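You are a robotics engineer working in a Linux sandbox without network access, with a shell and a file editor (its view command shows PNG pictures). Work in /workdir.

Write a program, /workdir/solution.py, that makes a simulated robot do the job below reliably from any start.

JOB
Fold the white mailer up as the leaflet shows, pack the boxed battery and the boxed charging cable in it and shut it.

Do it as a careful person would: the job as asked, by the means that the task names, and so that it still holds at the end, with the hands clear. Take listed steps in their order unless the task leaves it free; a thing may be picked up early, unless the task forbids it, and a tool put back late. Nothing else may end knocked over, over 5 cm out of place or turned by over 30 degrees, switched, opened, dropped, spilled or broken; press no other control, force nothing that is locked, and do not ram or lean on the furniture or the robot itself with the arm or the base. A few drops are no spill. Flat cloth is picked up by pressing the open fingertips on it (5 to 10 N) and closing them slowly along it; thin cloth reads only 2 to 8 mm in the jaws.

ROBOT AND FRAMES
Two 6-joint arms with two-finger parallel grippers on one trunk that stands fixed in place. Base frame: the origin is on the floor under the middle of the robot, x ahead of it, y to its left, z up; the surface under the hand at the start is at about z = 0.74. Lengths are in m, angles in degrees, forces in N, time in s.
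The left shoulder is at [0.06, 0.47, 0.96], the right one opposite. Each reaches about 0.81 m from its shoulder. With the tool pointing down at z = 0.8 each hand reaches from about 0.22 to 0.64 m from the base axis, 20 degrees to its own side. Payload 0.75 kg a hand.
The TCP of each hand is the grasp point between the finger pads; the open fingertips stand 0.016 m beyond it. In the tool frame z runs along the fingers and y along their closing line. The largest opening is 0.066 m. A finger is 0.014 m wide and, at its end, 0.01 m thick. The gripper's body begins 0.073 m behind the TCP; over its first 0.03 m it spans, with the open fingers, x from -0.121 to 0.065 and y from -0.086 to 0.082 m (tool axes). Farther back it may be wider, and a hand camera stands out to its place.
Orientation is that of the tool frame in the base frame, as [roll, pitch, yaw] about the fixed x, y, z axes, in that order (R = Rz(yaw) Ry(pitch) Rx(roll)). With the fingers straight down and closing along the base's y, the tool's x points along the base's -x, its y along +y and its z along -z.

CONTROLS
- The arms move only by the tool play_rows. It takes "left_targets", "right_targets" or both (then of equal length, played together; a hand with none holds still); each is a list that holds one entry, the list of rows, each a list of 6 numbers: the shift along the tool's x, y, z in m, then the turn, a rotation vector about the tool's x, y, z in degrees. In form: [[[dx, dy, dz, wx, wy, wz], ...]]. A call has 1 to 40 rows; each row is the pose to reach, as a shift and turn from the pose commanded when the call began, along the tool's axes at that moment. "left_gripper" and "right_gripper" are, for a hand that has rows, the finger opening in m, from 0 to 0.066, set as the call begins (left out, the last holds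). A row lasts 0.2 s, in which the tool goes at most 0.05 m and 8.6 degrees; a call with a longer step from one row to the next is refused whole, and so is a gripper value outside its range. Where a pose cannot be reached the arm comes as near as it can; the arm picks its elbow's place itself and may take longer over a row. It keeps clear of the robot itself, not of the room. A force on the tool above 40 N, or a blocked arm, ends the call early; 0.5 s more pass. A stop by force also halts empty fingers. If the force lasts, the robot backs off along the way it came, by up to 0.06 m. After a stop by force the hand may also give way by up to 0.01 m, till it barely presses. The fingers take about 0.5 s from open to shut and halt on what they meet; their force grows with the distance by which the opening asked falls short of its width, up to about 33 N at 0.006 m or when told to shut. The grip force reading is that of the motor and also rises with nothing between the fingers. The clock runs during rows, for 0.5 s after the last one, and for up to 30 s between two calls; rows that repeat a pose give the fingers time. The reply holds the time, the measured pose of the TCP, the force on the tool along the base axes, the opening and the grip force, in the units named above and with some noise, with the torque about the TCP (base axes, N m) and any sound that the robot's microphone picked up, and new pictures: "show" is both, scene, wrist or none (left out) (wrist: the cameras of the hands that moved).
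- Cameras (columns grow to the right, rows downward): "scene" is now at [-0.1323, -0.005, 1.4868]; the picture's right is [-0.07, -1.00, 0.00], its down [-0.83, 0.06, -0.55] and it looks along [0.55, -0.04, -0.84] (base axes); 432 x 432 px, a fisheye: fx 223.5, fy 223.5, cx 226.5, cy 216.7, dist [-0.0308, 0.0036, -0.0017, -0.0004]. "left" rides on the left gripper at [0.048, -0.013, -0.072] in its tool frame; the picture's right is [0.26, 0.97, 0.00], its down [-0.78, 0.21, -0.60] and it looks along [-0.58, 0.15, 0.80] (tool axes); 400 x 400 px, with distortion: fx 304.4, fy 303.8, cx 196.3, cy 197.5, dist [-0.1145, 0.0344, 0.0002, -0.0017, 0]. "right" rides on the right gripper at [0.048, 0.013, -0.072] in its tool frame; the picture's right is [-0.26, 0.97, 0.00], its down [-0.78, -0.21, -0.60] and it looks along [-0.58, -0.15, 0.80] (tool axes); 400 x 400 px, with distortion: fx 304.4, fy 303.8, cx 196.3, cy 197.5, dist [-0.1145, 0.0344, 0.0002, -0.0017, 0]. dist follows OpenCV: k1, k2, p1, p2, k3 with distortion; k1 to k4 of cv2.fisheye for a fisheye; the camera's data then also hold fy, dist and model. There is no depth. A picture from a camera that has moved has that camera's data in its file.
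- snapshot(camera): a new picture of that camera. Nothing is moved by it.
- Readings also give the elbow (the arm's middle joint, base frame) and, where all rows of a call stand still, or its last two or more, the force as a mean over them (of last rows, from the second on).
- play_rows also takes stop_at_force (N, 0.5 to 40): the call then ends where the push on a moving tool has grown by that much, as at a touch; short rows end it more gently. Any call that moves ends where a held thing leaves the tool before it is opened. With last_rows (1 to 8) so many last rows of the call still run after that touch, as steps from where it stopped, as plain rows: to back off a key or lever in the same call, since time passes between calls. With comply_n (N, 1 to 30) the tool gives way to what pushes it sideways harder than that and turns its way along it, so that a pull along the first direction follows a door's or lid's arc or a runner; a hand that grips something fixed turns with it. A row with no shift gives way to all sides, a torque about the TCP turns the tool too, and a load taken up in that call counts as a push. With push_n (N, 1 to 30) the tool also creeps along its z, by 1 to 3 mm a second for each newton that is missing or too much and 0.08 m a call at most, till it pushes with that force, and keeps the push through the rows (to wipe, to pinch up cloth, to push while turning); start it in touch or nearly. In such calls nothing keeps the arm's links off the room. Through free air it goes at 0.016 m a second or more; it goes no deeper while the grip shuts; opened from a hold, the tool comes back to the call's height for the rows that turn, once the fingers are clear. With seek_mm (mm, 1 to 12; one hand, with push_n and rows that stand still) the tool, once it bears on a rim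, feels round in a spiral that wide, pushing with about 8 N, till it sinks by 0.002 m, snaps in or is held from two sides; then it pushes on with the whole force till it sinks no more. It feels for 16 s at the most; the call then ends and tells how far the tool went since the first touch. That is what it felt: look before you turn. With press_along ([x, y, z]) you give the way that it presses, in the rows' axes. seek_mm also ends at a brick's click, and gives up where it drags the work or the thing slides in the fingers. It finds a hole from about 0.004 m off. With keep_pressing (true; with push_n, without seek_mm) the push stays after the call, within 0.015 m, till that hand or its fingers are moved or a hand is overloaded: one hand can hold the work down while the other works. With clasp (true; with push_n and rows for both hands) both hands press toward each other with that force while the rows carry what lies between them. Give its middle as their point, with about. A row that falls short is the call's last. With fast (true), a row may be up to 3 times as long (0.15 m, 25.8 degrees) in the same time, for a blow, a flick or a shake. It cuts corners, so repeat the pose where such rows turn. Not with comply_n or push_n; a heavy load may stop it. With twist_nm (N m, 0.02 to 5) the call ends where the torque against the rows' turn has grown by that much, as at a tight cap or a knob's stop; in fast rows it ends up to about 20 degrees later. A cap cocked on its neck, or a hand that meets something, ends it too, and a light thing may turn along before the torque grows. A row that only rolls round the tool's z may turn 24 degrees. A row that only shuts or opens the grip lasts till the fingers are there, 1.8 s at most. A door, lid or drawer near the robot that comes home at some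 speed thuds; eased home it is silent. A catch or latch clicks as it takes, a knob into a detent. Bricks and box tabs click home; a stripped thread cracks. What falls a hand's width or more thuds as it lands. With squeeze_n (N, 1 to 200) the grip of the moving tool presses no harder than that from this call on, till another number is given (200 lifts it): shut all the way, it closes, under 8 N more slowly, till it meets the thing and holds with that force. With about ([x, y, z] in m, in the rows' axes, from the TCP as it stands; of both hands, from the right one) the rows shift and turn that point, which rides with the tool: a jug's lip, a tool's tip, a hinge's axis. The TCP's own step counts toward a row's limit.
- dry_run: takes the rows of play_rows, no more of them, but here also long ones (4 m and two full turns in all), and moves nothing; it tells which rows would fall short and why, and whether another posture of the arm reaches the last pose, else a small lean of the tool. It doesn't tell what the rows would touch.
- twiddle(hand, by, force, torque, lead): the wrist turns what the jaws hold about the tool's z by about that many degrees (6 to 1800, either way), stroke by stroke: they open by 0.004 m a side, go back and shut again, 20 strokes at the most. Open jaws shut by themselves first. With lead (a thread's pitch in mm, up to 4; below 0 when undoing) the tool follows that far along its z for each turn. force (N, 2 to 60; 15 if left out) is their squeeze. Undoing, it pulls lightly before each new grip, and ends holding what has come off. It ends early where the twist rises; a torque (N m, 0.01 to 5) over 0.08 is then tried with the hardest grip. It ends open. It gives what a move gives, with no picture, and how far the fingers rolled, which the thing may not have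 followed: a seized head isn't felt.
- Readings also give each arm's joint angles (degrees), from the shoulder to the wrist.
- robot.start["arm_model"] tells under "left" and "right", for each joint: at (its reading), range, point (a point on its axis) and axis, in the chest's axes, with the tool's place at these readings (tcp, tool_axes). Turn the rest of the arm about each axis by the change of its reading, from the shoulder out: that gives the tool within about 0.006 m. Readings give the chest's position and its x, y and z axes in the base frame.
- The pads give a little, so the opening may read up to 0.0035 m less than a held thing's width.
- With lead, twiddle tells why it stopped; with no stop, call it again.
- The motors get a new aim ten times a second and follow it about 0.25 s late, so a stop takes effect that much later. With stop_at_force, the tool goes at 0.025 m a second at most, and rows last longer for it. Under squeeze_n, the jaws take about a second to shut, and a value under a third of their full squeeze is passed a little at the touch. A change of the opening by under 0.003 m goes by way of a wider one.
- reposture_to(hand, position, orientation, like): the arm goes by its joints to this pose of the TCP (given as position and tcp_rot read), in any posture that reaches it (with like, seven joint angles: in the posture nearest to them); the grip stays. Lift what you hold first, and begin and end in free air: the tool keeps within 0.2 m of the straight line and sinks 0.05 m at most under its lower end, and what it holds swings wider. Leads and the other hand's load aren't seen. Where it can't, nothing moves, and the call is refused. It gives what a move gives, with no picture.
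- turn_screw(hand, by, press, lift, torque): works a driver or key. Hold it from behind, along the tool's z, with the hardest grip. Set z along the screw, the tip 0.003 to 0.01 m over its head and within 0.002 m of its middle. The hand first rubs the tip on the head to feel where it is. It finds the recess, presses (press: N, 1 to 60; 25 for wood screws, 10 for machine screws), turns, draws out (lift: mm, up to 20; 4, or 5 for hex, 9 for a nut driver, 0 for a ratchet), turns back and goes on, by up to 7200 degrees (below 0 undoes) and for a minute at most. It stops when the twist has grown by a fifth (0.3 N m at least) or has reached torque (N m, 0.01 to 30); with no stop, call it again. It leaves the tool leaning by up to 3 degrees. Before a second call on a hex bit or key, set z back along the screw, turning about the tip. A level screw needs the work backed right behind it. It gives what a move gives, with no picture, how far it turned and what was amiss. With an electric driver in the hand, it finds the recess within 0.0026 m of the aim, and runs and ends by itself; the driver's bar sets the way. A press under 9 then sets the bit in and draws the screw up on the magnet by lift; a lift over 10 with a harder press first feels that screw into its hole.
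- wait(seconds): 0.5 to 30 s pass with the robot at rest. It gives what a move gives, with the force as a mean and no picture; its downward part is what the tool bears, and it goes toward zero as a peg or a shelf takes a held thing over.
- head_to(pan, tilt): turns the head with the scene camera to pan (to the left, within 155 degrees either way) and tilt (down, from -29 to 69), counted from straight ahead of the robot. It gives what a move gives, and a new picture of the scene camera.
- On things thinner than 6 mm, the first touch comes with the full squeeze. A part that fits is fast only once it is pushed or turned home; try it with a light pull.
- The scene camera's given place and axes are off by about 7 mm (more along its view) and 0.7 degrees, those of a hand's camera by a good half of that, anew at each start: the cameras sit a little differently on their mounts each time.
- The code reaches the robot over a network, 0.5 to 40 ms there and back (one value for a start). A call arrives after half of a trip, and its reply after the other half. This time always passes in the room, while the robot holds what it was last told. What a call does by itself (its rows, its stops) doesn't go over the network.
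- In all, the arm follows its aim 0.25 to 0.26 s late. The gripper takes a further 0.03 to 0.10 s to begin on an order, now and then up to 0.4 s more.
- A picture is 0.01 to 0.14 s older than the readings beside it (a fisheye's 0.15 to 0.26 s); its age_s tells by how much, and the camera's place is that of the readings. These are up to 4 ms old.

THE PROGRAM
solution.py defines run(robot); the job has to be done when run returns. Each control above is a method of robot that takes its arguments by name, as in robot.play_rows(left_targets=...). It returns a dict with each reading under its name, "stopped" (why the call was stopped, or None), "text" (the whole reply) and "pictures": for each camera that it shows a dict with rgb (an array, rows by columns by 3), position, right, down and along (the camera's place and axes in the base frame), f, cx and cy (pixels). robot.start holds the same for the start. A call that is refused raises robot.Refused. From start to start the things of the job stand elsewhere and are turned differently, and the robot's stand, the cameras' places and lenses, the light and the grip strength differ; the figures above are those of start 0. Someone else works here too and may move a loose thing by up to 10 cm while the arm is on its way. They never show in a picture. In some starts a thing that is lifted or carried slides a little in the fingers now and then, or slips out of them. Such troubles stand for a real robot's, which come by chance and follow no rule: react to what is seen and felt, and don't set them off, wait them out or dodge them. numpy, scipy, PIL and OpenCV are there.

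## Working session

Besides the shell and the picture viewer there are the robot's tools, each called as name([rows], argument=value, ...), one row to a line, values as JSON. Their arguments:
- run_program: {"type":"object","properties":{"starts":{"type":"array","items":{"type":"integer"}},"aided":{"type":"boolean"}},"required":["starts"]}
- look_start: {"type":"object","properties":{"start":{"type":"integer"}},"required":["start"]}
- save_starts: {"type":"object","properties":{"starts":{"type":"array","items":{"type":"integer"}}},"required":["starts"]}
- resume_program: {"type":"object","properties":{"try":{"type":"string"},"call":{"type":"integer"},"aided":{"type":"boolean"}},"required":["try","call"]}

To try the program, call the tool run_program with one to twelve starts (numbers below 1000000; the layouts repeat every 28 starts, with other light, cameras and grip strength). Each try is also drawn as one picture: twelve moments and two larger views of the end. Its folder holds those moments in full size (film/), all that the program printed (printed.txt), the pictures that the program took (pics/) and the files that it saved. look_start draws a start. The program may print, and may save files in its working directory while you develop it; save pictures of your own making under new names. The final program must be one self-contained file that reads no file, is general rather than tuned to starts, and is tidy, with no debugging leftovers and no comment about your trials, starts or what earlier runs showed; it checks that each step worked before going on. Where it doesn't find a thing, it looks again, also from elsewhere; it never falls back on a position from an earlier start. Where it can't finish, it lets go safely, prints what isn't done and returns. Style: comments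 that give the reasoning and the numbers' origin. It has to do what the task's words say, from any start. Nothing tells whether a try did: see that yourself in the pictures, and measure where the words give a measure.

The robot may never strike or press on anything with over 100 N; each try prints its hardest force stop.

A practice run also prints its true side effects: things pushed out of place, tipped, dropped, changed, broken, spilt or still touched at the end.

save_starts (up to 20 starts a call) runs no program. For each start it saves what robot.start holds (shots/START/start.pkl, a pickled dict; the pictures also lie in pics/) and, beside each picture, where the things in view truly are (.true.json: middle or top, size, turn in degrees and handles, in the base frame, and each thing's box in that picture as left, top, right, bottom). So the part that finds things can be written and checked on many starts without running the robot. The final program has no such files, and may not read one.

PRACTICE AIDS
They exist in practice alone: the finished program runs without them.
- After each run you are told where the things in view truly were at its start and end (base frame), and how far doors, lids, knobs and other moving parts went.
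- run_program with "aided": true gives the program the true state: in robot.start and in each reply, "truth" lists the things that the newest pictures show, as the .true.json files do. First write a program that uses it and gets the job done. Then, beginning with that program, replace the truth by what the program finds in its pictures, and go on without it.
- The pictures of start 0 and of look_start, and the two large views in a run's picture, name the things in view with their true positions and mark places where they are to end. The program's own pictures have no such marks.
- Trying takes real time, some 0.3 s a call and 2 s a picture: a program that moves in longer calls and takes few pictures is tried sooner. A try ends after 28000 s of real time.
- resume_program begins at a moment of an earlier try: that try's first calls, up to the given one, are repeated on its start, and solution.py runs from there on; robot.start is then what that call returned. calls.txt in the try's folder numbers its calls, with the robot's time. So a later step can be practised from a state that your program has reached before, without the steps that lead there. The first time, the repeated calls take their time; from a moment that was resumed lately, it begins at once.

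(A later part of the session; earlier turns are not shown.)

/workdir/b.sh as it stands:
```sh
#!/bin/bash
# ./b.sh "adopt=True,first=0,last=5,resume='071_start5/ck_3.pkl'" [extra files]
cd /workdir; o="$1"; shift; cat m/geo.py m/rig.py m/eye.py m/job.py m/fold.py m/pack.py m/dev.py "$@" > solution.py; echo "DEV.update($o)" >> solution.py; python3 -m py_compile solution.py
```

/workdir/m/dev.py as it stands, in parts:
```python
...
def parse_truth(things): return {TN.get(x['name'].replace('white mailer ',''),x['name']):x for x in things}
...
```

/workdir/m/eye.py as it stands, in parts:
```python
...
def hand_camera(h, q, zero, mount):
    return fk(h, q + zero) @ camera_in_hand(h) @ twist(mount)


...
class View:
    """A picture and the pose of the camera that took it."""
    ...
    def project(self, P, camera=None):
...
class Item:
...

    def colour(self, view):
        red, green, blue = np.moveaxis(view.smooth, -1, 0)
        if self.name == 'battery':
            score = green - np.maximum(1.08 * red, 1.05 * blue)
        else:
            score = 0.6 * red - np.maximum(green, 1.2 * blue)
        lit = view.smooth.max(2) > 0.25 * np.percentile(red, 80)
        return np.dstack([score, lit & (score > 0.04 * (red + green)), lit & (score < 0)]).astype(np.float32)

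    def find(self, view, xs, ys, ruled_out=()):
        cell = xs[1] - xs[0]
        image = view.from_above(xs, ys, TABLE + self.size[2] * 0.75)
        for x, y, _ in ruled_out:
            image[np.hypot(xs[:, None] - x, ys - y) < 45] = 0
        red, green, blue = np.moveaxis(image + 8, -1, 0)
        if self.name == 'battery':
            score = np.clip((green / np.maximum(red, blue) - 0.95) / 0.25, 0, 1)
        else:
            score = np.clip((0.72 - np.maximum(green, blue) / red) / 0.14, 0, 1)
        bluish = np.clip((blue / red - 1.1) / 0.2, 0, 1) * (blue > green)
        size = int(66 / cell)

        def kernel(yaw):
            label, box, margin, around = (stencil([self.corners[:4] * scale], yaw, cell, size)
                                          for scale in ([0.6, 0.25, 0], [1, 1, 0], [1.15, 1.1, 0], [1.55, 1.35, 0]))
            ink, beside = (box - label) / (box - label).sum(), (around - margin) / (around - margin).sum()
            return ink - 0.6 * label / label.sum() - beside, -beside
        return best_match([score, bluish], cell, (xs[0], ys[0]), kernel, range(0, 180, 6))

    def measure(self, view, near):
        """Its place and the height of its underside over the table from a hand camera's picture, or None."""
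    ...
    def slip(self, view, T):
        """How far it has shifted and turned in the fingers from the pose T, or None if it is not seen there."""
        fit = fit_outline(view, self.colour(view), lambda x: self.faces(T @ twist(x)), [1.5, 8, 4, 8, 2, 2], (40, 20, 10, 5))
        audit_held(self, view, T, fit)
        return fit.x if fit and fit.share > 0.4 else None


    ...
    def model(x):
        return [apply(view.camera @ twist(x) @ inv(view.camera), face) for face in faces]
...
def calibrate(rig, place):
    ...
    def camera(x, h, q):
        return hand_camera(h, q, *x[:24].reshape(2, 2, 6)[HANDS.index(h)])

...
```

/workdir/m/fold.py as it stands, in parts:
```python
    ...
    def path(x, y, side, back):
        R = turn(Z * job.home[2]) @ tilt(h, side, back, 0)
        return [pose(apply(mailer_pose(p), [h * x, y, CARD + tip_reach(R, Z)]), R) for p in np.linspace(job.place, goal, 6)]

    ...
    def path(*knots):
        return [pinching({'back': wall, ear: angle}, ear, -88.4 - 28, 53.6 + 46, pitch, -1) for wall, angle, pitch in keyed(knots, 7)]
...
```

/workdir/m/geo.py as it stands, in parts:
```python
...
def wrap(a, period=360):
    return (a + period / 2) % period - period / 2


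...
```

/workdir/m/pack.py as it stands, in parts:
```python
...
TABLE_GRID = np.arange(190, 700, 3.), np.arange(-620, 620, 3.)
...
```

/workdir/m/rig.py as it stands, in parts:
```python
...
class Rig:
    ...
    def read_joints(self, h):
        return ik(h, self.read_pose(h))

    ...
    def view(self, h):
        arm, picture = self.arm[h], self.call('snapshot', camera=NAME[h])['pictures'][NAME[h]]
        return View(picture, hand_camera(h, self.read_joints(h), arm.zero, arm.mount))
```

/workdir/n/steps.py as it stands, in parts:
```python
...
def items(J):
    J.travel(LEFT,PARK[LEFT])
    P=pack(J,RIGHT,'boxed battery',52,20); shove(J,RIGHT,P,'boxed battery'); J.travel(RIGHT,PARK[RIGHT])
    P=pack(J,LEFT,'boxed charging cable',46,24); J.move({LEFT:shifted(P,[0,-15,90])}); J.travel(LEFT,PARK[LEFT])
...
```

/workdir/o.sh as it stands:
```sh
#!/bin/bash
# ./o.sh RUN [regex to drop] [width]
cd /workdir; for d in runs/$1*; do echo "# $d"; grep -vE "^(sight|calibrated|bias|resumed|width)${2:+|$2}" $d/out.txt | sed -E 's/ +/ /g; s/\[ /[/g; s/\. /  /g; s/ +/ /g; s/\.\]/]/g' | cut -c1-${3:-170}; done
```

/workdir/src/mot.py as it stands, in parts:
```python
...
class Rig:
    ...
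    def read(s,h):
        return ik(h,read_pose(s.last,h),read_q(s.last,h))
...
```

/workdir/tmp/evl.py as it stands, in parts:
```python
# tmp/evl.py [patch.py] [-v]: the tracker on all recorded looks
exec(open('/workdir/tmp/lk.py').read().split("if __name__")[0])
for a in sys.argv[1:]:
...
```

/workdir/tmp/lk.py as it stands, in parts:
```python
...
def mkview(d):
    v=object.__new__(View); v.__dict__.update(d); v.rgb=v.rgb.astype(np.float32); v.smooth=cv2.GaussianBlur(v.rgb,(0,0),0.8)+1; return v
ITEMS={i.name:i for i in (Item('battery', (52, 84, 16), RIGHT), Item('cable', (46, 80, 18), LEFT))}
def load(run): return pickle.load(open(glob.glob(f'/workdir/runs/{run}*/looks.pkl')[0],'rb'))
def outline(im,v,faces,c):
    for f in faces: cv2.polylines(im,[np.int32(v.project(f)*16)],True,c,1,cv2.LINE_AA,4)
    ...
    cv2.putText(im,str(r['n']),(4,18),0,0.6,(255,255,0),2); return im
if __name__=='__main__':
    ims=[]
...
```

```bash
cd /workdir
for s in 0 1 2 3 4 6 7 8 10 11 12 13; do echo "# $s"; grep -E "TROUBLE|FAIL|HANDS|RESYNC|== END|stopped" runs/075_start$s/out.txt | cut -c1-190 | head -7; cat runs/075_start$s/printed.txt | head -3; done
```

```text
# 0
RESYNC -1 14.894685589621561 2.7277360590555313
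RESYNC -1 5.19952277415656 0.5086578401760764
RESYNC -1 6.121325750360914 0.5441397017418547
call 221 ['stopped in row 3 (left hand): the held thing left the tool; the commanded pose is now the measured one']
RESYNC 1 4.1987243521721265 0.30904155510496123
call 308 ['stopped in row 3 (right hand): the held thing left the tool; the commanded pose is now the measured one']
== END call 497 t 977.7 real 2276
# 1
RESYNC -1 4.838245738344528 0.5321179182007395
call 286 ['stopped in row 4 (right hand): the held thing left the tool; the commanded pose is now the measured one']
TROUBLE 351 Failed('the cable is not to be seen') ['<lambda>:1531', 'pack:1494', 'pick:1381', 'sight_item:1358']
TROUBLE 371 Failed('the cable is not to be seen') ['<lambda>:1531', 'pack:1494', 'pick:1381', 'sight_item:1358']
TROUBLE 391 Failed('the cable is not to be seen') ['<lambda>:1531', 'pack:1494', 'pick:1381', 'sight_item:1358']
FAIL Failed('gave up') []
# 2
== END call 475 t 966.2 real 2232
# 3
RESYNC -1 4.130763447532897 0.28163799161638964
call 217 ['stopped in row 3 (left hand): the held thing left the tool; the commanded pose is now the measured one']
call 302 ['stopped in row 3 (right hand): the held thing left the tool; the commanded pose is now the measured one']
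== END call 480 t 968.0 real 2249
# 4
call 199 ['stopped in row 4 (left hand): the held thing left the tool; the commanded pose is now the measured one']
RESYNC 1 4.7236771901126655 0.39626816981623597
RESYNC 1 4.197903760755138 0.23624629641836115
== END call 467 t 963.3 real 2229
# 6
TROUBLE 49 Failed('the hand cameras did not make out the flat mailer') ['set_up:940']
TROUBLE 103 Failed('the hand cameras did not make out the flat mailer') ['set_up:940']
RESYNC 1 4.219293299862774 0.8999094227623586
TROUBLE 158 Failed('the hand cameras did not make out the flat mailer') ['set_up:940']
FAIL Failed('gave up') []
# 7
call 203 ['stopped in row 3 (left hand): the held thing left the tool; the commanded pose is now the measured one']
HANDS 285 17
call 288 ['stopped in row 3 (right hand): the held thing left the tool; the commanded pose is now the measured one']
TROUBLE 353 Failed('the cable is not to be seen') ['<lambda>:1531', 'pack:1494', 'pick:1381', 'sight_item:1358']
TROUBLE 373 Failed('the cable is not to be seen') ['<lambda>:1531', 'pack:1494', 'pick:1381', 'sight_item:1358']
TROUBLE 393 Failed('the cable is not to be seen') ['<lambda>:1531', 'pack:1494', 'pick:1381', 'sight_item:1358']
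FAIL Failed('gave up') []
# 8
TROUBLE 37 Failed('the cable is not to be seen') ['square_up:959', 'clear_way:1455', 'pick:1381', 'sight_item:1358']
TROUBLE 56 Failed('the cable is not to be seen') ['square_up:959', 'clear_way:1455', 'pick:1381', 'sight_item:1358']
TROUBLE 74 Failed('the cable is not to be seen') ['square_up:959', 'clear_way:1455', 'pick:1381', 'sight_item:1358']
FAIL Failed('gave up') []
# 10
RESYNC 1 7.030144725645097 1.0876558415176687
RESYNC -1 4.124894550368871 0.3695246759073179
TROUBLE 348 Failed('the cable is not to be seen') ['<lambda>:1531', 'pack:1494', 'pick:1381', 'sight_item:1358']
TROUBLE 368 Failed('the cable is not to be seen') ['<lambda>:1531', 'pack:1494', 'pick:1381', 'sight_item:1358']
RESYNC -1 4.51028896657537 0.6503266354751137
== END call 522 t 1070.6 real 2509
# 11
RESYNC -1 4.192282268877604 0.5090841466887237
call 228 ['stopped in row 3 (left hand): the held thing left the tool; the commanded pose is now the measured one']
RESYNC 1 4.279481232094185 0.2296025355782727
HANDS 312 17
TROUBLE 372 Failed('the left hand cannot reach a pose [75. 77. 12. 29. 98. 79.]') ['<lambda>:1531', 'pack:1494', 'pick:1383', 'push_out:1347', 'travel:824', 'joints:290']
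TROUBLE 388 Failed('the left hand cannot reach a pose [75. 77. 12. 29. 98. 79.]') ['<lambda>:1531', 'pack:1494', 'pick:1383', 'push_out:1347', 'travel:824', 'joints:290']
TROUBLE 404 Failed('the left hand cannot reach a pose [75. 77. 12. 29. 98. 79.]') ['<lambda>:1531', 'pack:1494', 'pick:1383', 'push_out:1347', 'travel:824', 'joints:290']
# 12
TROUBLE 49 Failed('the hand cameras did not make out the flat mailer') ['set_up:940']
RESYNC -1 4.910645740849427 0.5487237936778137
TROUBLE 398 Failed('the right hand cannot reach a pose [ 28.  38.  81.   0.  48. 175.]') ['<lambda>:1531', 'pack:1494', 'pick:1387', 'travel:824', 'joints:290']
TROUBLE 411 Failed('the right hand cannot reach a pose [ 28.  38.  81.   0.  48. 175.]') ['<lambda>:1531', 'pack:1494', 'pick:1387', 'travel:824', 'joints:290']
TROUBLE 424 Failed('the right hand cannot reach a pose [ 28.  38.  81.   0.  48. 175.]') ['<lambda>:1531', 'pack:1494', 'pick:1387', 'travel:824', 'joints:290']
FAIL Failed('gave up') []
# 13
RESYNC 1 5.427857027784616 1.0804684606995407
RESYNC -1 4.399998122188297 0.42790175772709593
call 156 ['stopped in row 7 (left hand): the force on the tool passed its limit at 42 N (the readings are from after the ']
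TROUBLE 158 Failed('stopped in row 7 (left hand): the force on the tool passed its limit at 42 N (the readings are from after the stop); the commanded pose is now the measured one') ['<lambd
call 315 ['stopped in row 4 (right hand): the held thing left the tool; the commanded pose is now the measured one']
TROUBLE 510 Failed('the fingers missed the tuck flap') ['bend_tuck:1278', 'hold_tuck:1250']
TROUBLE 558 Failed('the fingers missed the tuck flap') ['bend_tuck:1278', 'hold_tuck:1250']
```

View /workdir/runs/075_start0/film.png

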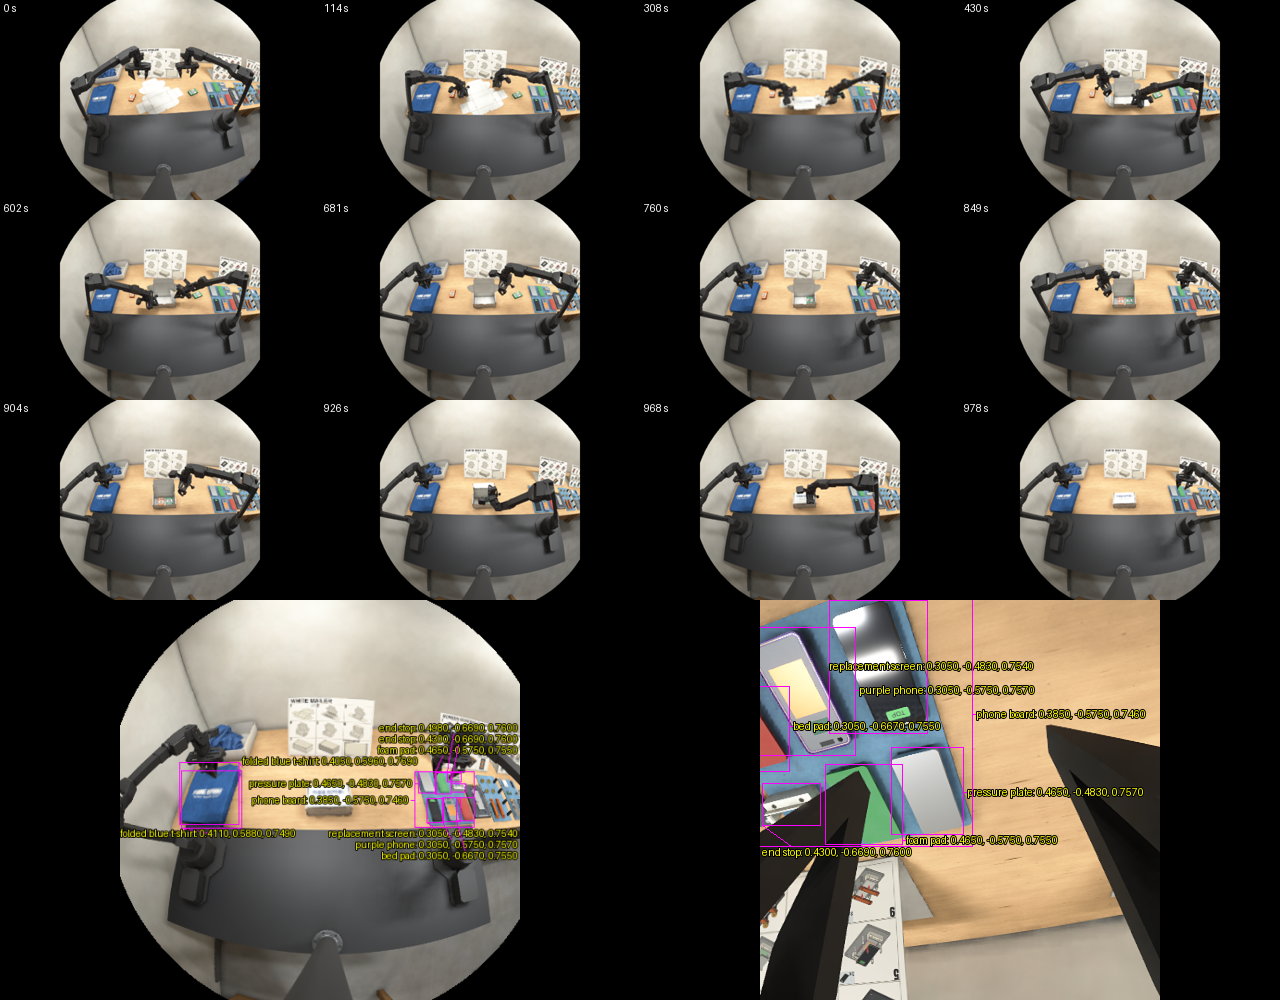

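```bash
cd /workdir; ./o.sh 075_start0 RESYNC | sed -n '/== 10/,$p'; for s in 1 7 8 10 11; do echo "# $s"; grep -E "^(sight cable|I [0-9]+ cable|spot)" runs/075_start$s/out.txt | head -9 | cut -c1-120; done; ls runs/075_start1/pics | wc -l
```

```text
== 10 bend the tuck flap call 452 t 903.9 real 2127
L 455 share 0.85 n 106 doubt 0.8 moved [-1.9 -0.9 0.1] err [1.7 0.7 0.1] tuck=1/0
T 461 pinch w1.1 off [-1.7 -0.6 -0.1] [1 -2 -1] lid=-0 Lw=95
T 467 tuck peak off [2.8 0.5 -1.1] [1 1 -1] tilt 5 tuck=97
L 475 share 0.95 n 154 doubt 0.6 moved [3.6 1 -0.3] err [1.2 0.8 0.4] tuck=56/55
== 11 shut the lid call 475 t 937.5 real 2195
L 478 share 0.93 n 128 doubt 0.7 moved [-1.2 -0.8 -0.4] err [1.5 0.9 0.3] lid=1/0 tuck=56/52
T 484 lid 66 off [1.7 -1.4 -1.2] [0 -0 2] lid=68 tuck=104
T 489 pressed off [0.8 -4 -1.4] [3 -1 -2] lid=94 tuck=85
L 495 share 0.97 n 97 doubt 0.7 moved [1.1 -3.6 -0.9] err [1.5 0.3 0.4] lid=94/94 tuck=85/86
== 12 take the hands away call 495 t 974.1 real 2272
T 497 packed off None ('battery', ([46.1, -0.7, 10 ]), -3)
== END call 497 t 977.7 real 2276
# 1
sight cable 0.23 [292. 154.  96.]
spot cable 480 214 75.93799
sight cable 0.23 [292. 154.  96.]
I 29 cable score 0.50 share 0.88 n 149 z -0.3 err [-1.6  0.4 -0. ]
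I 31 cable score 0.49 share 0.85 n 123 z -0.6 err [-1.7  0.4 -0.1]
sight cable 0.21 [475. 214.  96.]
I 338 cable score 0.00 None err [-304.3 -375.8  -90. ]
sight cable 0.21 [475. 214.  96.]
I 343 cable score 0.29 share 0.46 n 77 z -0.5 err [-3.4  2.   0.9]
# 7
spot battery 308 -386 75.15039
sight cable 0.34 [499. 259.  84.]
I 340 cable score 0.00 None err [-324.5 -419.2  -80. ]
sight cable 0.34 [499. 259.  84.]
I 345 cable score 0.26 share 0.49 n 83 z 1.2 err [-5.   2.3  1.4]
sight cable 0.01 [523. 265.  30.]
sight cable 0.05 [475. 274. 120.]
sight cable 0.03 [529. 256.  30.]
I 361 cable score 0.00 None err [-324.4 -419.5  -80. ]
# 8
sight cable 0.39 [349. 250.  30.]
spot cable 368 326 75.15039
sight cable 0.39 [349. 250.  30.]
I 29 cable score 0.35 share 0.43 n 71 z 0.4 err [ 3.1 -0.4  0. ]
sight cable 0.06 [ 574. -542.   72.]
sight cable 0.09 [334. 277. 120.]
sight cable 0.07 [373. 259.  36.]
sight cable 0.39 [349. 250.  30.]
spot cable 368 326 75.15039
# 10
sight cable 0.39 [529. 298.  84.]
sight cable 0.39 [529. 298.  84.]
I 335 cable score 0.00 None err [-118.3 -159.2  -81. ]
sight cable 0.39 [529. 298.  84.]
I 340 cable score 0.24 share 0.39 n 69 z 1.5 err [-2.7  0.4  1.5]
sight cable 0.06 [205. -17.   6.]
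sight cable 0.05 [196. 361.   6.]
sight cable 0.05 [241. -17. 174.]
I 356 cable score 0.00 None err [-184.6 -145.2  -81. ]
# 11
spot battery 476 -258 75.12559
sight cable 0.37 [382. 406.   0.]
sight cable 0.38 [382. 406.   0.]
I 364 cable score 0.01 None err [-132.5 -402.6  -33. ]
sight cable 0.37 [382. 406.   0.]
I 369 cable score 0.21 share 0.31 n 38 z 1.0 err [ 5.  -0.7 -0.4]
sight cable 0.19 [ 274. -560.   90.]
I 381 cable score 0.00 None err [ 101.6 -262.3    9. ]
sight cable 0.37 [382. 406.   0.]
304
```

```bash
cd /workdir; export OMP_NUM_THREADS=1; python3 tmp/lk.py 075_start1:343 075_start7:345 075_start8:29 075_start10:340 075_start11:369 075_start1:29
```

```text
343 [-2.5 -0.8  2.1  0.1] 0.96
345 [ 1.7  0.8 -2.6  1.2] 0.49
29 [-1.6  1.4 -4.   0.4] 0.43
340 [ 1.8  1.  -1.5  1.5] 0.39
369 [-0.5 -0.9  2.6  1. ] 0.31
```

View /workdir/tmp/a.png

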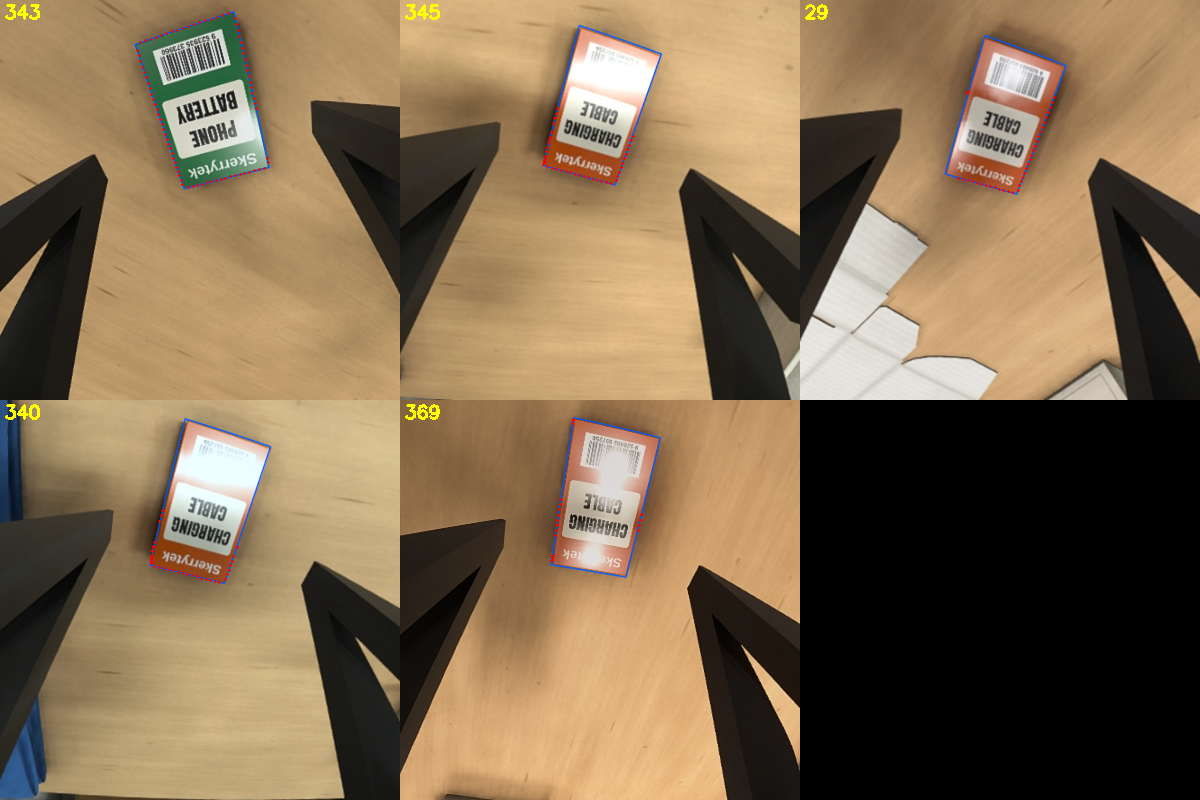

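```bash
cd /workdir; export OMP_NUM_THREADS=1; sed -i "s#glob.glob(f'/workdir/runs/{run}\*/looks.pkl')\[0\]#(glob.glob(f'/workdir/runs/{run}/looks.pkl')+glob.glob(f'/workdir/runs/{run}*/looks.pkl'))[0]#" tmp/lk.py; cat > tmp/evi.py <<'E'
# tmp/evi.py [patch.py]: item finder on all recorded item looks and on the 20 saved starts
exec(open('/workdir/tmp/lk.py').read().split("if __name__")[0])
import json
for a in sys.argv[1:]:
    if a.endswith('.py'): exec(open(a).read())
rows={}
for d in sorted(glob.glob('/workdir/runs/0[789]*/looks.pkl')):
    for r in pickle.load(open(d,'rb')):
        name=d.split('/')[3]+':'+str(r['n'])
        if r['kind']=='item' and r.get('tplace') is not None:
            it=ITEMS[r['name']]; v=mkview(r['view']); t=r['tplace']; uv=v.project([t[0],t[1],750])
            if not(40<uv[0]<360 and 30<uv[1]<300) or np.hypot(*(t-r['place'])[:2])>30: continue
            got={}; audit_item=lambda item,view,score,place,fit:got.update(s=score,p=place,f=fit)
            m=it.measure(v,t+[10,-7,0]); f=got['f']; e=got['p']+(f.x[:3] if f else 0)-t; e[2]=wrap(e[2],180)
            rows.setdefault((it.name,'far' if v.camera[2,3]>980 else 'near'),[]).append((got['s'],f.share if f else 0,*abs(e)))
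            if m is None or got['s']<0.3 or f.share<0.65 or max(abs(e))>4.5: print(name,it.name,int(v.camera[2,3]),round(got['s'],2),f and round(f.share,2),e,f and f.doubt,'REJECTED' if m is None else '')
        if r['kind']=='held' and 'T' in r:
            it=ITEMS[r['name']]; v=mkview(r['view']); got={}; audit_held=lambda item,view,T,fit:got.update(f=fit); it.slip(v,r['T']); f=got['f']
            rows.setdefault((it.name,'held'),[]).append((1,f.share if f else 0,*abs(f.x[[0,1,3]])))
for k,R in rows.items(): print(k,len(R),'min score, share',np.min(R,0)[:2].round(2).tolist(),'median',np.median(R,0).round(2).tolist())
out={n:[] for n in ITEMS}
for s in range(20):
    st=pickle.load(open(f'/workdir/shots/{s}/start.pkl','rb')); v=View(st['pictures']['scene'])
    T=json.load(open(glob.glob(f'/workdir/shots/{s}/**/*scene*.true.json',recursive=True)[0])); T=parse_truth(T if isinstance(T,list) else T['things'])
    for n,it in ITEMS.items():
        if n not in T: continue
        sc,p=it.find(v,*TABLE_GRID); e=p[:2]-np.array(T[n]['centre'][:2])*1000; sc2,_=it.find(v,*TABLE_GRID,[p])
        out[n].append((sc,sc2))
        if np.hypot(*e)>30 or abs(wrap(p[2]-T[n]['yaw'],180))>20: print('scene',s,n,round(sc,2),e,wrap(p[2]-T[n]['yaw'],180))
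for n,o in out.items(): o=np.array(o); print(n,'best',np.sort(o[:,0])[[0,1,2,10]].round(2).tolist(),'second',np.sort(o[:,1])[-3:].round(2).tolist())
E
cat > tmp/p2.py <<'E'
def _ink(self,image):
    red, green, blue = np.moveaxis(image, -1, 0)
    if self.name == 'battery':
        return green - np.maximum(1.08 * red, 1.05 * blue)
    return red - green - np.maximum(1.7 * (green - blue), 0.15 * red)
Item.ink=_ink
def _colour(self, view):
    score, light = self.ink(view.smooth), view.smooth.max(2)
    lit = light > 0.25 * np.percentile(view.smooth[..., 0], 80)
    return np.dstack([score, lit & (score > 0.04 * light), lit & (score < 0)]).astype(np.float32)
Item.colour=_colour
E
python3 tmp/evi.py > tmp/e0.txt & python3 tmp/evi.py tmp/p2.py > tmp/e1.txt; wait; grep -c REJ tmp/e0.txt; grep -v "^0" tmp/e0.txt; echo; cat tmp/e1.txt
```

```text
15
('cable', 'near') 51 min score, share [0.2, 0.29] median [0.45, 0.8, 2.64, 0.77, 0.26]
('battery', 'near') 42 min score, share [0.35, 0.79] median [0.49, 0.99, 1.89, 1.35, 0.52]
('battery', 'held') 11 min score, share [1.0, 0.78] median [1.0, 0.96, 0.18, 0.7, 0.3]
('cable', 'held') 9 min score, share [1.0, 0.36] median [1.0, 0.76, 0.41, 0.58, 0.73]
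('battery', 'far') 9 min score, share [0.25, 0.52] median [0.35, 0.64, 1.36, 1.62, 0.31]
('cable', 'far') 6 min score, share [0.37, 0.39] median [0.49, 0.66, 2.32, 2.15, 0.42]
battery best [0.4000000059604645, 0.41999998688697815, 0.4300000071525574, 0.5] second [0.28999999165534973, 0.28999999165534973, 0.28999999165534973]
cable best [0.1899999976158142, 0.2199999988079071, 0.2199999988079071, 0.3499999940395355] second [0.10000000149011612, 0.18000000715255737, 0.1899999976158142]

072_start5:226 battery 931 0.5 0.89 [-4.8  1.5 -0.5] [0.2 0.2 0.3 0.6] 
072_start5:228 battery 881 0.52 1.0 [-4.7  1.5 -0.5] [0.1 0.1 0.2 0.3] 
072_start5:259 cable 926 0.32 0.99 [ 4.8 -0.7 -1. ] [0.2 0.2 0.3 0.7] 
072_start5:263 cable 888 0.36 1.0 [ 5.4 -0.4 -1. ] [0.1 0.1 0.3 0.4] 
074_start16:367 cable 941 0.27 0.81 [ 1.3 -0.8 -0.5] [0.4 0.2 0.4 0.9] 
075_start0:354 battery 1017 0.45 0.6 [2.7 2.  0.1] [0.6 1.1 0.8 1.7] 
075_start1:332 battery 1013 0.28 0.65 [-0.3  0.3  0.4] [0.5 1.  0.8 1.6] 
075_start1:363 cable 933 0.3 0.86 [-3.9  0.9  0.7] [0.2 0.2 0.4 0.7] 
075_start10:329 battery 1014 0.5 0.64 [1.4 0.4 1.2] [0.6 1.  0.8 1.6] 
075_start10:340 cable 929 0.24 0.55 [-3.  -0.2  1. ] [0.3 0.2 0.5 1. ] 
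075_start10:360 cable 929 0.24 0.56 [-3.  -0.4  0.9] [0.3 0.3 0.6 1.5] 
075_start10:382 cable 900 0.26 0.54 [-3.2 -0.5  0.9] [0.3 0.3 0.6 1.1] 
075_start11:358 battery 1014 0.42 0.59 [ 0.9  1.9 -0.2] [0.7 1.1 0.8 1.7] 
075_start11:369 cable 931 0.21 0.97 [ 5.3 -0.6 -0.4] [0.1 0.2 0.3 0.7] 
075_start11:385 cable 932 0.21 0.95 [ 5.6 -0.8 -0.4] [0.1 0.2 0.3 0.7] 
075_start11:401 cable 932 0.2 0.98 [ 5.4 -0.5 -0.4] [0.1 0.2 0.3 0.7] 
075_start12:398 battery 924 0.42 0.99 [-11.  -22.5  -0.6] [0.2 0.1 0.3 0.6] 
075_start12:411 battery 925 0.42 1.0 [-11.1 -22.6  -0.7] [0.2 0.1 0.3 0.6] 
075_start12:424 battery 927 0.42 0.99 [-10.8 -22.4  -0.6] [0.2 0.1 0.3 0.6] 
075_start13:388 cable 1012 0.37 0.84 [ 2.3 -5.   0.5] [0.6 1.2 0.8 1.7] REJECTED
075_start2:343 battery 1017 0.29 0.59 [ 1.  -3.  -0.1] [0.6 1.1 0.9 1.7] 
075_start3:330 battery 924 0.47 1.0 [4.7 0.3 0.3] [0.2 0.2 0.3 0.6] 
075_start3:348 battery 1008 0.32 0.64 [ 1.8 -0.8  0.3] [0.5 1.  0.8 1.5] 
075_start7:334 battery 1012 0.25 0.67 [-2.2  3.4  0.7] [0.6 0.9 0.8 1.5] 
075_start7:345 cable 934 0.26 0.8 [-5.5  2.   1.1] [0.2 0.2 0.4 0.8] 
075_start7:365 cable 935 0.26 0.82 [-5.4  2.2  1.2] [0.2 0.2 0.4 0.8] 
075_start7:385 cable 934 0.27 0.79 [-5.6  1.9  1.1] [0.2 0.2 0.5 0.8] 
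('cable', 'near') 51 min score, share [0.2, 0.54] median [0.45, 0.96, 2.47, 0.81, 0.29]
('battery', 'near') 42 min score, share [0.35, 0.8] median [0.49, 0.99, 1.88, 1.35, 0.51]
('battery', 'held') 11 min score, share [1.0, 0.53] median [1.0, 0.98, 0.2, 0.92, 0.28]
('cable', 'held') 9 min score, share [1.0, 0.76] median [1.0, 0.99, 0.38, 0.52, 0.59]
('battery', 'far') 9 min score, share [0.25, 0.59] median [0.35, 0.64, 1.36, 1.61, 0.31]
('cable', 'far') 6 min score, share [0.37, 0.84] median [0.49, 0.95, 1.48, 1.08, 0.43]
battery best [0.4000000059604645, 0.41999998688697815, 0.4300000071525574, 0.5] second [0.28999999165534973, 0.28999999165534973, 0.28999999165534973]
cable best [0.1899999976158142, 0.2199999988079071, 0.2199999988079071, 0.3499999940395355] second [0.10000000149011612, 0.18000000715255737, 0.1899999976158142]
```

```bash
cd /workdir; export OMP_NUM_THREADS=1; python3 - <<'E'
def cut(f,a,b,new):
    s=open(f).read(); i=s.index(a); j=s.index(b,i) if b else len(s); open(f,'w').write(s[:i]+new+s[j:])
f='m/eye.py'
cut(f,"    def colour(self, view):","    def find(self",'''    def ink(self, image):
        red, green, blue = np.moveaxis(image, -1, 0)
        if self.name == 'battery':
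            return green - np.maximum(1.08 * red, 1.05 * blue)
        return red - green - np.maximum(1.7 * (green - blue), 0.15 * red)

    def colour(self, view):
        score, light = self.ink(view.smooth), view.smooth.max(2)
        lit = light > 0.25 * np.percentile(view.smooth[..., 0], 80)
        return np.dstack([score, lit & (score > 0.04 * light), lit & (score < 0)]).astype(np.float32)

''')
cut(f,"        if self.name == 'battery':\n            score = np.clip((green","        bluish","        score = np.clip((self.ink(image + 8) / (image + 8).max(2) + K1) / K2, 0, 1)\n")
E
./b.sh ""; sed -i 's/np.sort(o\[:,0\])\[\[0,1,2,10\]\].round(2)/np.sort(o[:,0].astype(float))[[0,1,2,10]].round(2)/; s/np.sort(o\[:,1\])\[-3:\]/np.sort(o[:,1].astype(float))[-3:]/' tmp/evi.py
for k in "0.1,0.2" "0.06,0.14"; do echo "K1,K2=$k" > tmp/k$k.py; (python3 tmp/evi.py tmp/k$k.py | grep -vE "^0.*[^D]$" > tmp/e$k.txt) & done; wait; tail -n 20 tmp/e0.1,0.2.txt tmp/e0.06,0.14.txt
```

```text
==> tmp/e0.1,0.2.txt <==
075_start13:388 cable 1012 0.32 0.84 [ 2.3 -5.   0.5] [0.6 1.2 0.8 1.7] REJECTED
('cable', 'near') 51 min score, share [0.24, 0.54] median [0.48, 0.96, 2.46, 0.81, 0.28]
('battery', 'near') 42 min score, share [0.36, 0.8] median [0.52, 0.99, 1.88, 1.35, 0.51]
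('battery', 'held') 11 min score, share [1.0, 0.53] median [1.0, 0.98, 0.2, 0.92, 0.28]
('cable', 'held') 9 min score, share [1.0, 0.76] median [1.0, 0.99, 0.38, 0.52, 0.59]
('battery', 'far') 9 min score, share [0.38, 0.59] median [0.47, 0.65, 1.36, 1.61, 0.3]
('cable', 'far') 6 min score, share [0.32, 0.84] median [0.5, 0.95, 1.48, 1.09, 0.43]
battery best [0.42, 0.44, 0.46, 0.53] second [0.27, 0.29, 0.29]
cable best [0.17, 0.19, 0.19, 0.29] second [0.12, 0.15, 0.17]

==> tmp/e0.06,0.14.txt <==
075_start13:388 cable 1012 0.35 0.84 [ 2.2 -4.9  0.7] [0.6 1.2 0.8 1.7] REJECTED
('cable', 'near') 51 min score, share [0.21, 0.54] median [0.5, 0.96, 2.47, 0.81, 0.28]
('battery', 'near') 42 min score, share [0.36, 0.8] median [0.54, 0.99, 1.88, 1.35, 0.52]
('battery', 'held') 11 min score, share [1.0, 0.53] median [1.0, 0.98, 0.2, 0.92, 0.28]
('cable', 'held') 9 min score, share [1.0, 0.76] median [1.0, 0.99, 0.38, 0.52, 0.59]
('battery', 'far') 9 min score, share [0.43, 0.59] median [0.54, 0.65, 1.36, 1.61, 0.3]
('cable', 'far') 6 min score, share [0.35, 0.84] median [0.53, 0.95, 1.48, 1.09, 0.45]
scene 11 cable 0.16 [  5. -21.] 57.0
scene 14 cable 0.14 [-51.   7.] 0.0
battery best [0.45, 0.46, 0.51, 0.56] second [0.29, 0.3, 0.3]
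cable best [0.14, 0.15, 0.15, 0.3] second [0.09, 0.16, 0.16]
```

```bash
cd /workdir; for s in 6 12; do grep -vE "^(RESYNC)" runs/075_start$s/out.txt | head -22 | cut -c1-150; done; grep -h calibrated runs/075_start{0,1,2,3,4,7,8,10,11,13}/out.txt | cut -c1-22 | tr '\n' ' '; ls runs/075_start6/pics | head -40 | tr '\n' ' '
```

```text
== 0 find the mailer call 0 t 0.0 real 0
sight 0.76 (([331.4, -18. , -74.6]), (0.86))
calibrated 8 0.37 [329.1 -19.7 -73.9]
calibrated 9 0.37 [329.1 -19.7 -73.9]
sight 0.76 (([331.9, -18.3, -74.6]), (0.86))
calibrated 8 0.37 [329.4 -20.5 -73.8]
calibrated 9 0.34 [329.7 -20.7 -73.8]
sight 0.76 (([331.9, -18.3, -74.6]), (0.86))
calibrated 8 0.36 [329.3 -20.5 -73.8]
calibrated 9 0.35 [329.6 -20.6 -73.9]
sight 0.76 (([332. , -18.3, -74.6]), (0.86))
TROUBLE 49 Failed('the hand cameras did not make out the flat mailer') ['set_up:940']
bias [-1.  -0.4 -0.6]
T 50 trouble off [0.  0.  0.6] 
sight 0.76 (([331.9, -18.2, -74.6]), (0.86))
calibrated 8 0.37 [328.9 -20.4 -73.8]
calibrated 9 0.37 [329.2 -20.3 -73.9]
sight 0.76 (([332. , -18.3, -74.6]), (0.86))
calibrated 8 0.36 [329.5 -20.  -73.8]
calibrated 9 0.35 [329.9 -20.2 -73.9]
sight 0.76 (([331.9, -18.3, -74.5]), (0.86))
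calibrated 8 0.35 [329.4 -20.6 -73.8]
== 0 find the mailer call 0 t 0.0 real 0
sight 0.7 (([304.5,  88.5, -92. ]), (0.76))
calibrated 7 0.32 [296.2  69.5 -91.8]
calibrated 8 0.32 [295.   68.3 -92. ]
sight 0.71 (([303.8,  88.3, -91.9]), (0.76))
calibrated 7 0.32 [296.4  68.8 -91.7]
calibrated 8 0.31 [295.2  67.7 -91.9]
sight 0.71 (([303.6,  88.1, -91.9]), (0.75))
calibrated 7 0.32 [296.2  68.6 -91.8]
calibrated 8 0.3 [294.7  67.6 -92. ]
sight 0.71 (([303.7,  88.2, -91.8]), (0.75))
TROUBLE 49 Failed('the hand cameras did not make out the flat mailer') ['set_up:940']
bias [ 6.6 20.  -0.8]
T 50 trouble off [0.  0.  0.8] 
sight 0.71 (([303.8,  88.1, -91.8]), (0.75))
calibrated 7 0.3 [296.9  69.4 -91.6]
calibrated 8 0.3 [294.9  67.9 -91.9]
sight 0.71 (([303.6,  88.1, -91.8]), (0.75))
calibrated 7 0.32 [296.9  68.8 -91.6]
calibrated 9 0.34 [294.4  67.  -92. ]
sight 0.71 (([303.7,  88.1, -91.9]), (0.75))
T 90 set up, home [345.   0. -90.] scene error [ -9.3 -21.1  -0.1] off [ 9.4 21.1  0.9] 
calibrated 11 0.33 [35 calibrated 11 0.32 [35 calibrated 9 0.51 [ 29 calibrated 10 0.5 [ 28 calibrated 11 0.3 [366 calibrated 11 0.29 [36 calibrated 10 0.3 [352 calibrated 12 0.3 [352 calibrated 9 0.33 [ 28 calibrated 9 0.32 [ 28 calibrated 10 0.32 [ 3 calibrated 11 0.33 [ 3 calibrated 11 0.36 [33 calibrated 10 0.37 [33 calibrated 12 0.32 [ 4 calibrated 12 0.32 [ 4 calibrated 10 0.34 [ 3 calibrated 8 0.3 [ 355 calibrated 11 0.34 [33 calibrated 11 0.34 [33 000_left.json 000_left.png 000_right.json 000_right.png 000_scene.json 000_scene.png 003_scene.json 003_scene.png 004_scene.json 004_scene.png 005_left.json 005_left.png 007_left.json 007_left.png 008_left.json 008_left.png 010_left.json 010_left.png 012_left.json 012_left.png 013_left.json 013_left.png 016_right.json 016_right.png 018_right.json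 018_right.png 019_right.json 019_right.png 021_right.json 021_right.png 022_right.json 022_right.png 024_right.json 024_right.png 027_scene.json 027_scene.png 028_left.json 028_left.png 030_left.json 030_left.png 
```

```bash
cd /workdir; export OMP_NUM_THREADS=1; sed -i 's/ + K1) \/ K2/ + 0.1) \/ 0.2/' m/eye.py; ./b.sh ""; cat > tmp/cal.py <<'E'
# tmp/cal.py [patch.py] RUN... : replay the first calibration; draws the last run's shots
exec(open('/workdir/tmp/lk.py').read().split("if __name__")[0])
import json,os
for a in sys.argv[1:]:
    if a.endswith('.py'): exec(open(a).read())
def pic(path):
    d=json.load(open(path[:-3]+'json')); d['rgb']=cv2.imread(path)[...,::-1]; d.setdefault('f',d.get('fx')); return d
for run in [a for a in sys.argv[1:] if not a.endswith('.py')]:
    D='/workdir/runs/'+run; log={e['n']:e for e in pickle.load(open(D+'/log.pkl','rb'))}
    files=[f for f in sorted(glob.glob(D+'/pics/0[0-9][0-9]_*.png')) if 'scene' not in f and '000_' not in f][:12]
    place=np.array(eval(re.search(r'\(\[(.*?)\]\)',[l for l in open(D+'/out.txt') if l.startswith('sight')][0])[1]))
    it=iter(files); rig=Rig(type('R',(),dict(start={})))
    def swing(routes,show=None):
        if show:
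            f=next(it); rig.last=log[int(os.path.basename(f)[:3])]['r']; return dict(pictures={'left':pic(f),'right':pic(f)})
    rig.swing=swing; fits=[]; fo=fit_outline
    def spy(view,colour,model,*a):
        f=fo(view,colour,model,*a); fits.append((view,colour,f and model(f.x),f)); return f
    fit_outline=spy; say=lambda *a:0; out=calibrate(rig,place); fit_outline=fo
    print(run,out,' '.join(f'{f.share:.2f}/{len(f.index)}' if f else '-' for *_,f in fits[-12:]))
ims=[]
for v,c,faces,f in fits[-12:]:
    im=v.rgb.astype(np.uint8).copy(); im[c[...,1]>0]=im[c[...,1]>0]*[0.7,0.9,1]
    if f:
        outline(im,v,faces,(0,90,255))
        for e in f.edge: cv2.circle(im,np.int32(e.round()).tolist(),1,(255,0,0),-1)
    ims.append(cv2.resize(im,(320,320),interpolation=cv2.INTER_AREA))
cv2.imwrite('/workdir/tmp/a.png',np.vstack([np.hstack(ims[i:i+4]) for i in (0,4,8)])[...,::-1])
E
python3 tmp/cal.py 075_start11 075_start4 075_start6 075_start12
```

```text
Traceback (most recent call last):
  File "/workdir/tmp/cal.py", line 19, in <module>
    fit_outline=spy; say=lambda *a:0; out=calibrate(rig,place); fit_outline=fo
                                          ~~~~~~~~~^^^^^^^^^^^
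  File "<string>", line 747, in calibrate
  File "<string>", line 323, in read_joints
  File "<string>", line 319, in read_pose
KeyError: 'right_tcp_rot'
```

View /workdir/tmp/a.png

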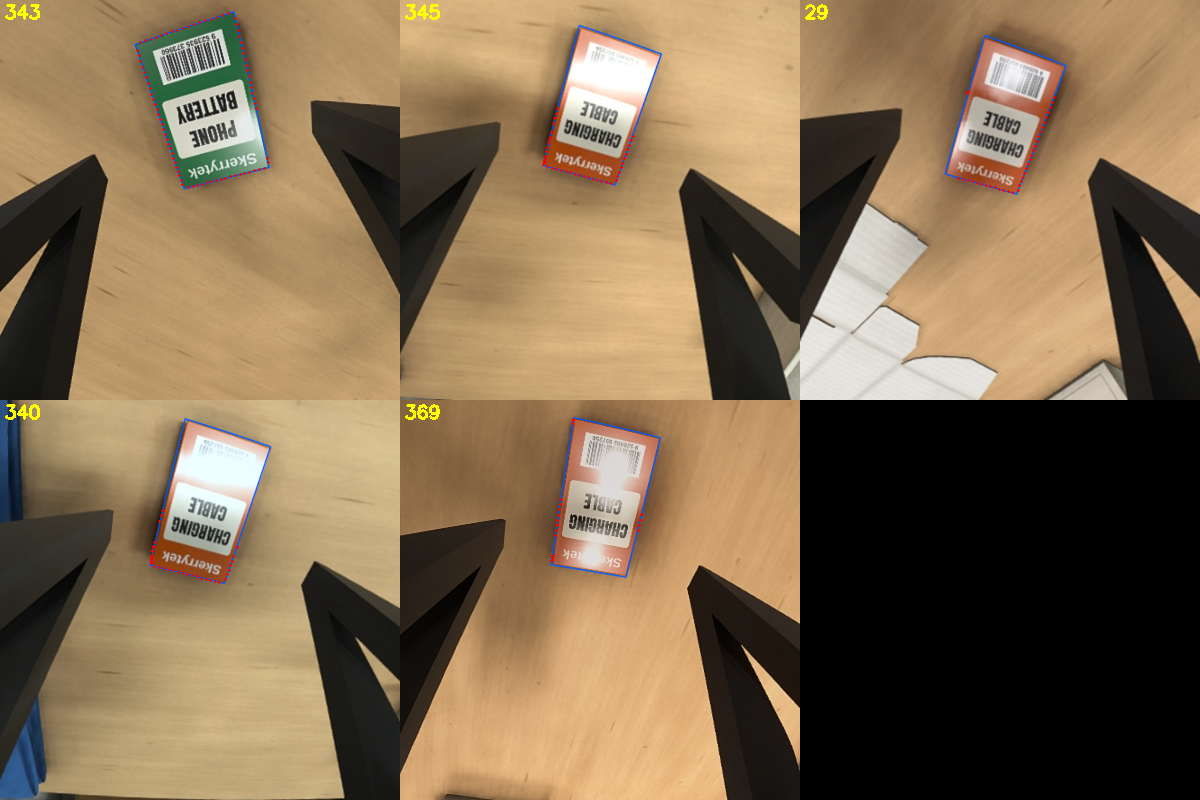

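```bash
cd /workdir; export OMP_NUM_THREADS=1; python3 - <<'E'
s=open('tmp/cal.py').read()
s=s.replace("f=next(it); rig.last=log[int(os.path.basename(f)[:3])]['r']; return","f=next(it); h=list(routes)[0]; c=np.array(pic(f)['position'])*1000\n            def d(e): rig.last=e['r']; return np.linalg.norm(hand_camera(h,rig.read_joints(h),np.zeros(6),np.zeros(6))[:3,3]-c)\n            rig.last=min((e for e in log.values() if e['n']<30 and 'left_position' in e['r']),key=d)['r']; return")
open('tmp/cal.py','w').write(s)
E
python3 tmp/cal.py 075_start11 075_start4 075_start6 075_start12
```

```text
075_start11 [ 355.1   85.9 -102.4] 0.87/125 1.00/176 - 0.99/193 - 0.97/174 1.00/156 0.91/113 0.87/98 0.90/174 - 0.21/20
075_start4 [ 289.4   26.7 -112.2] 0.83/100 0.91/139 - 0.84/185 0.96/109 0.81/135 0.95/160 - 0.86/158 0.95/169 0.95/111 -
075_start6 None 0.77/111 - - 0.90/104 0.79/104 - 0.90/170 0.76/111 0.78/98 0.92/163 0.89/154 0.82/97
075_start12 None 0.83/119 - 0.88/141 0.96/199 0.82/111 0.97/146 0.99/163 0.94/125 - 0.27/29 0.98/123 -
```

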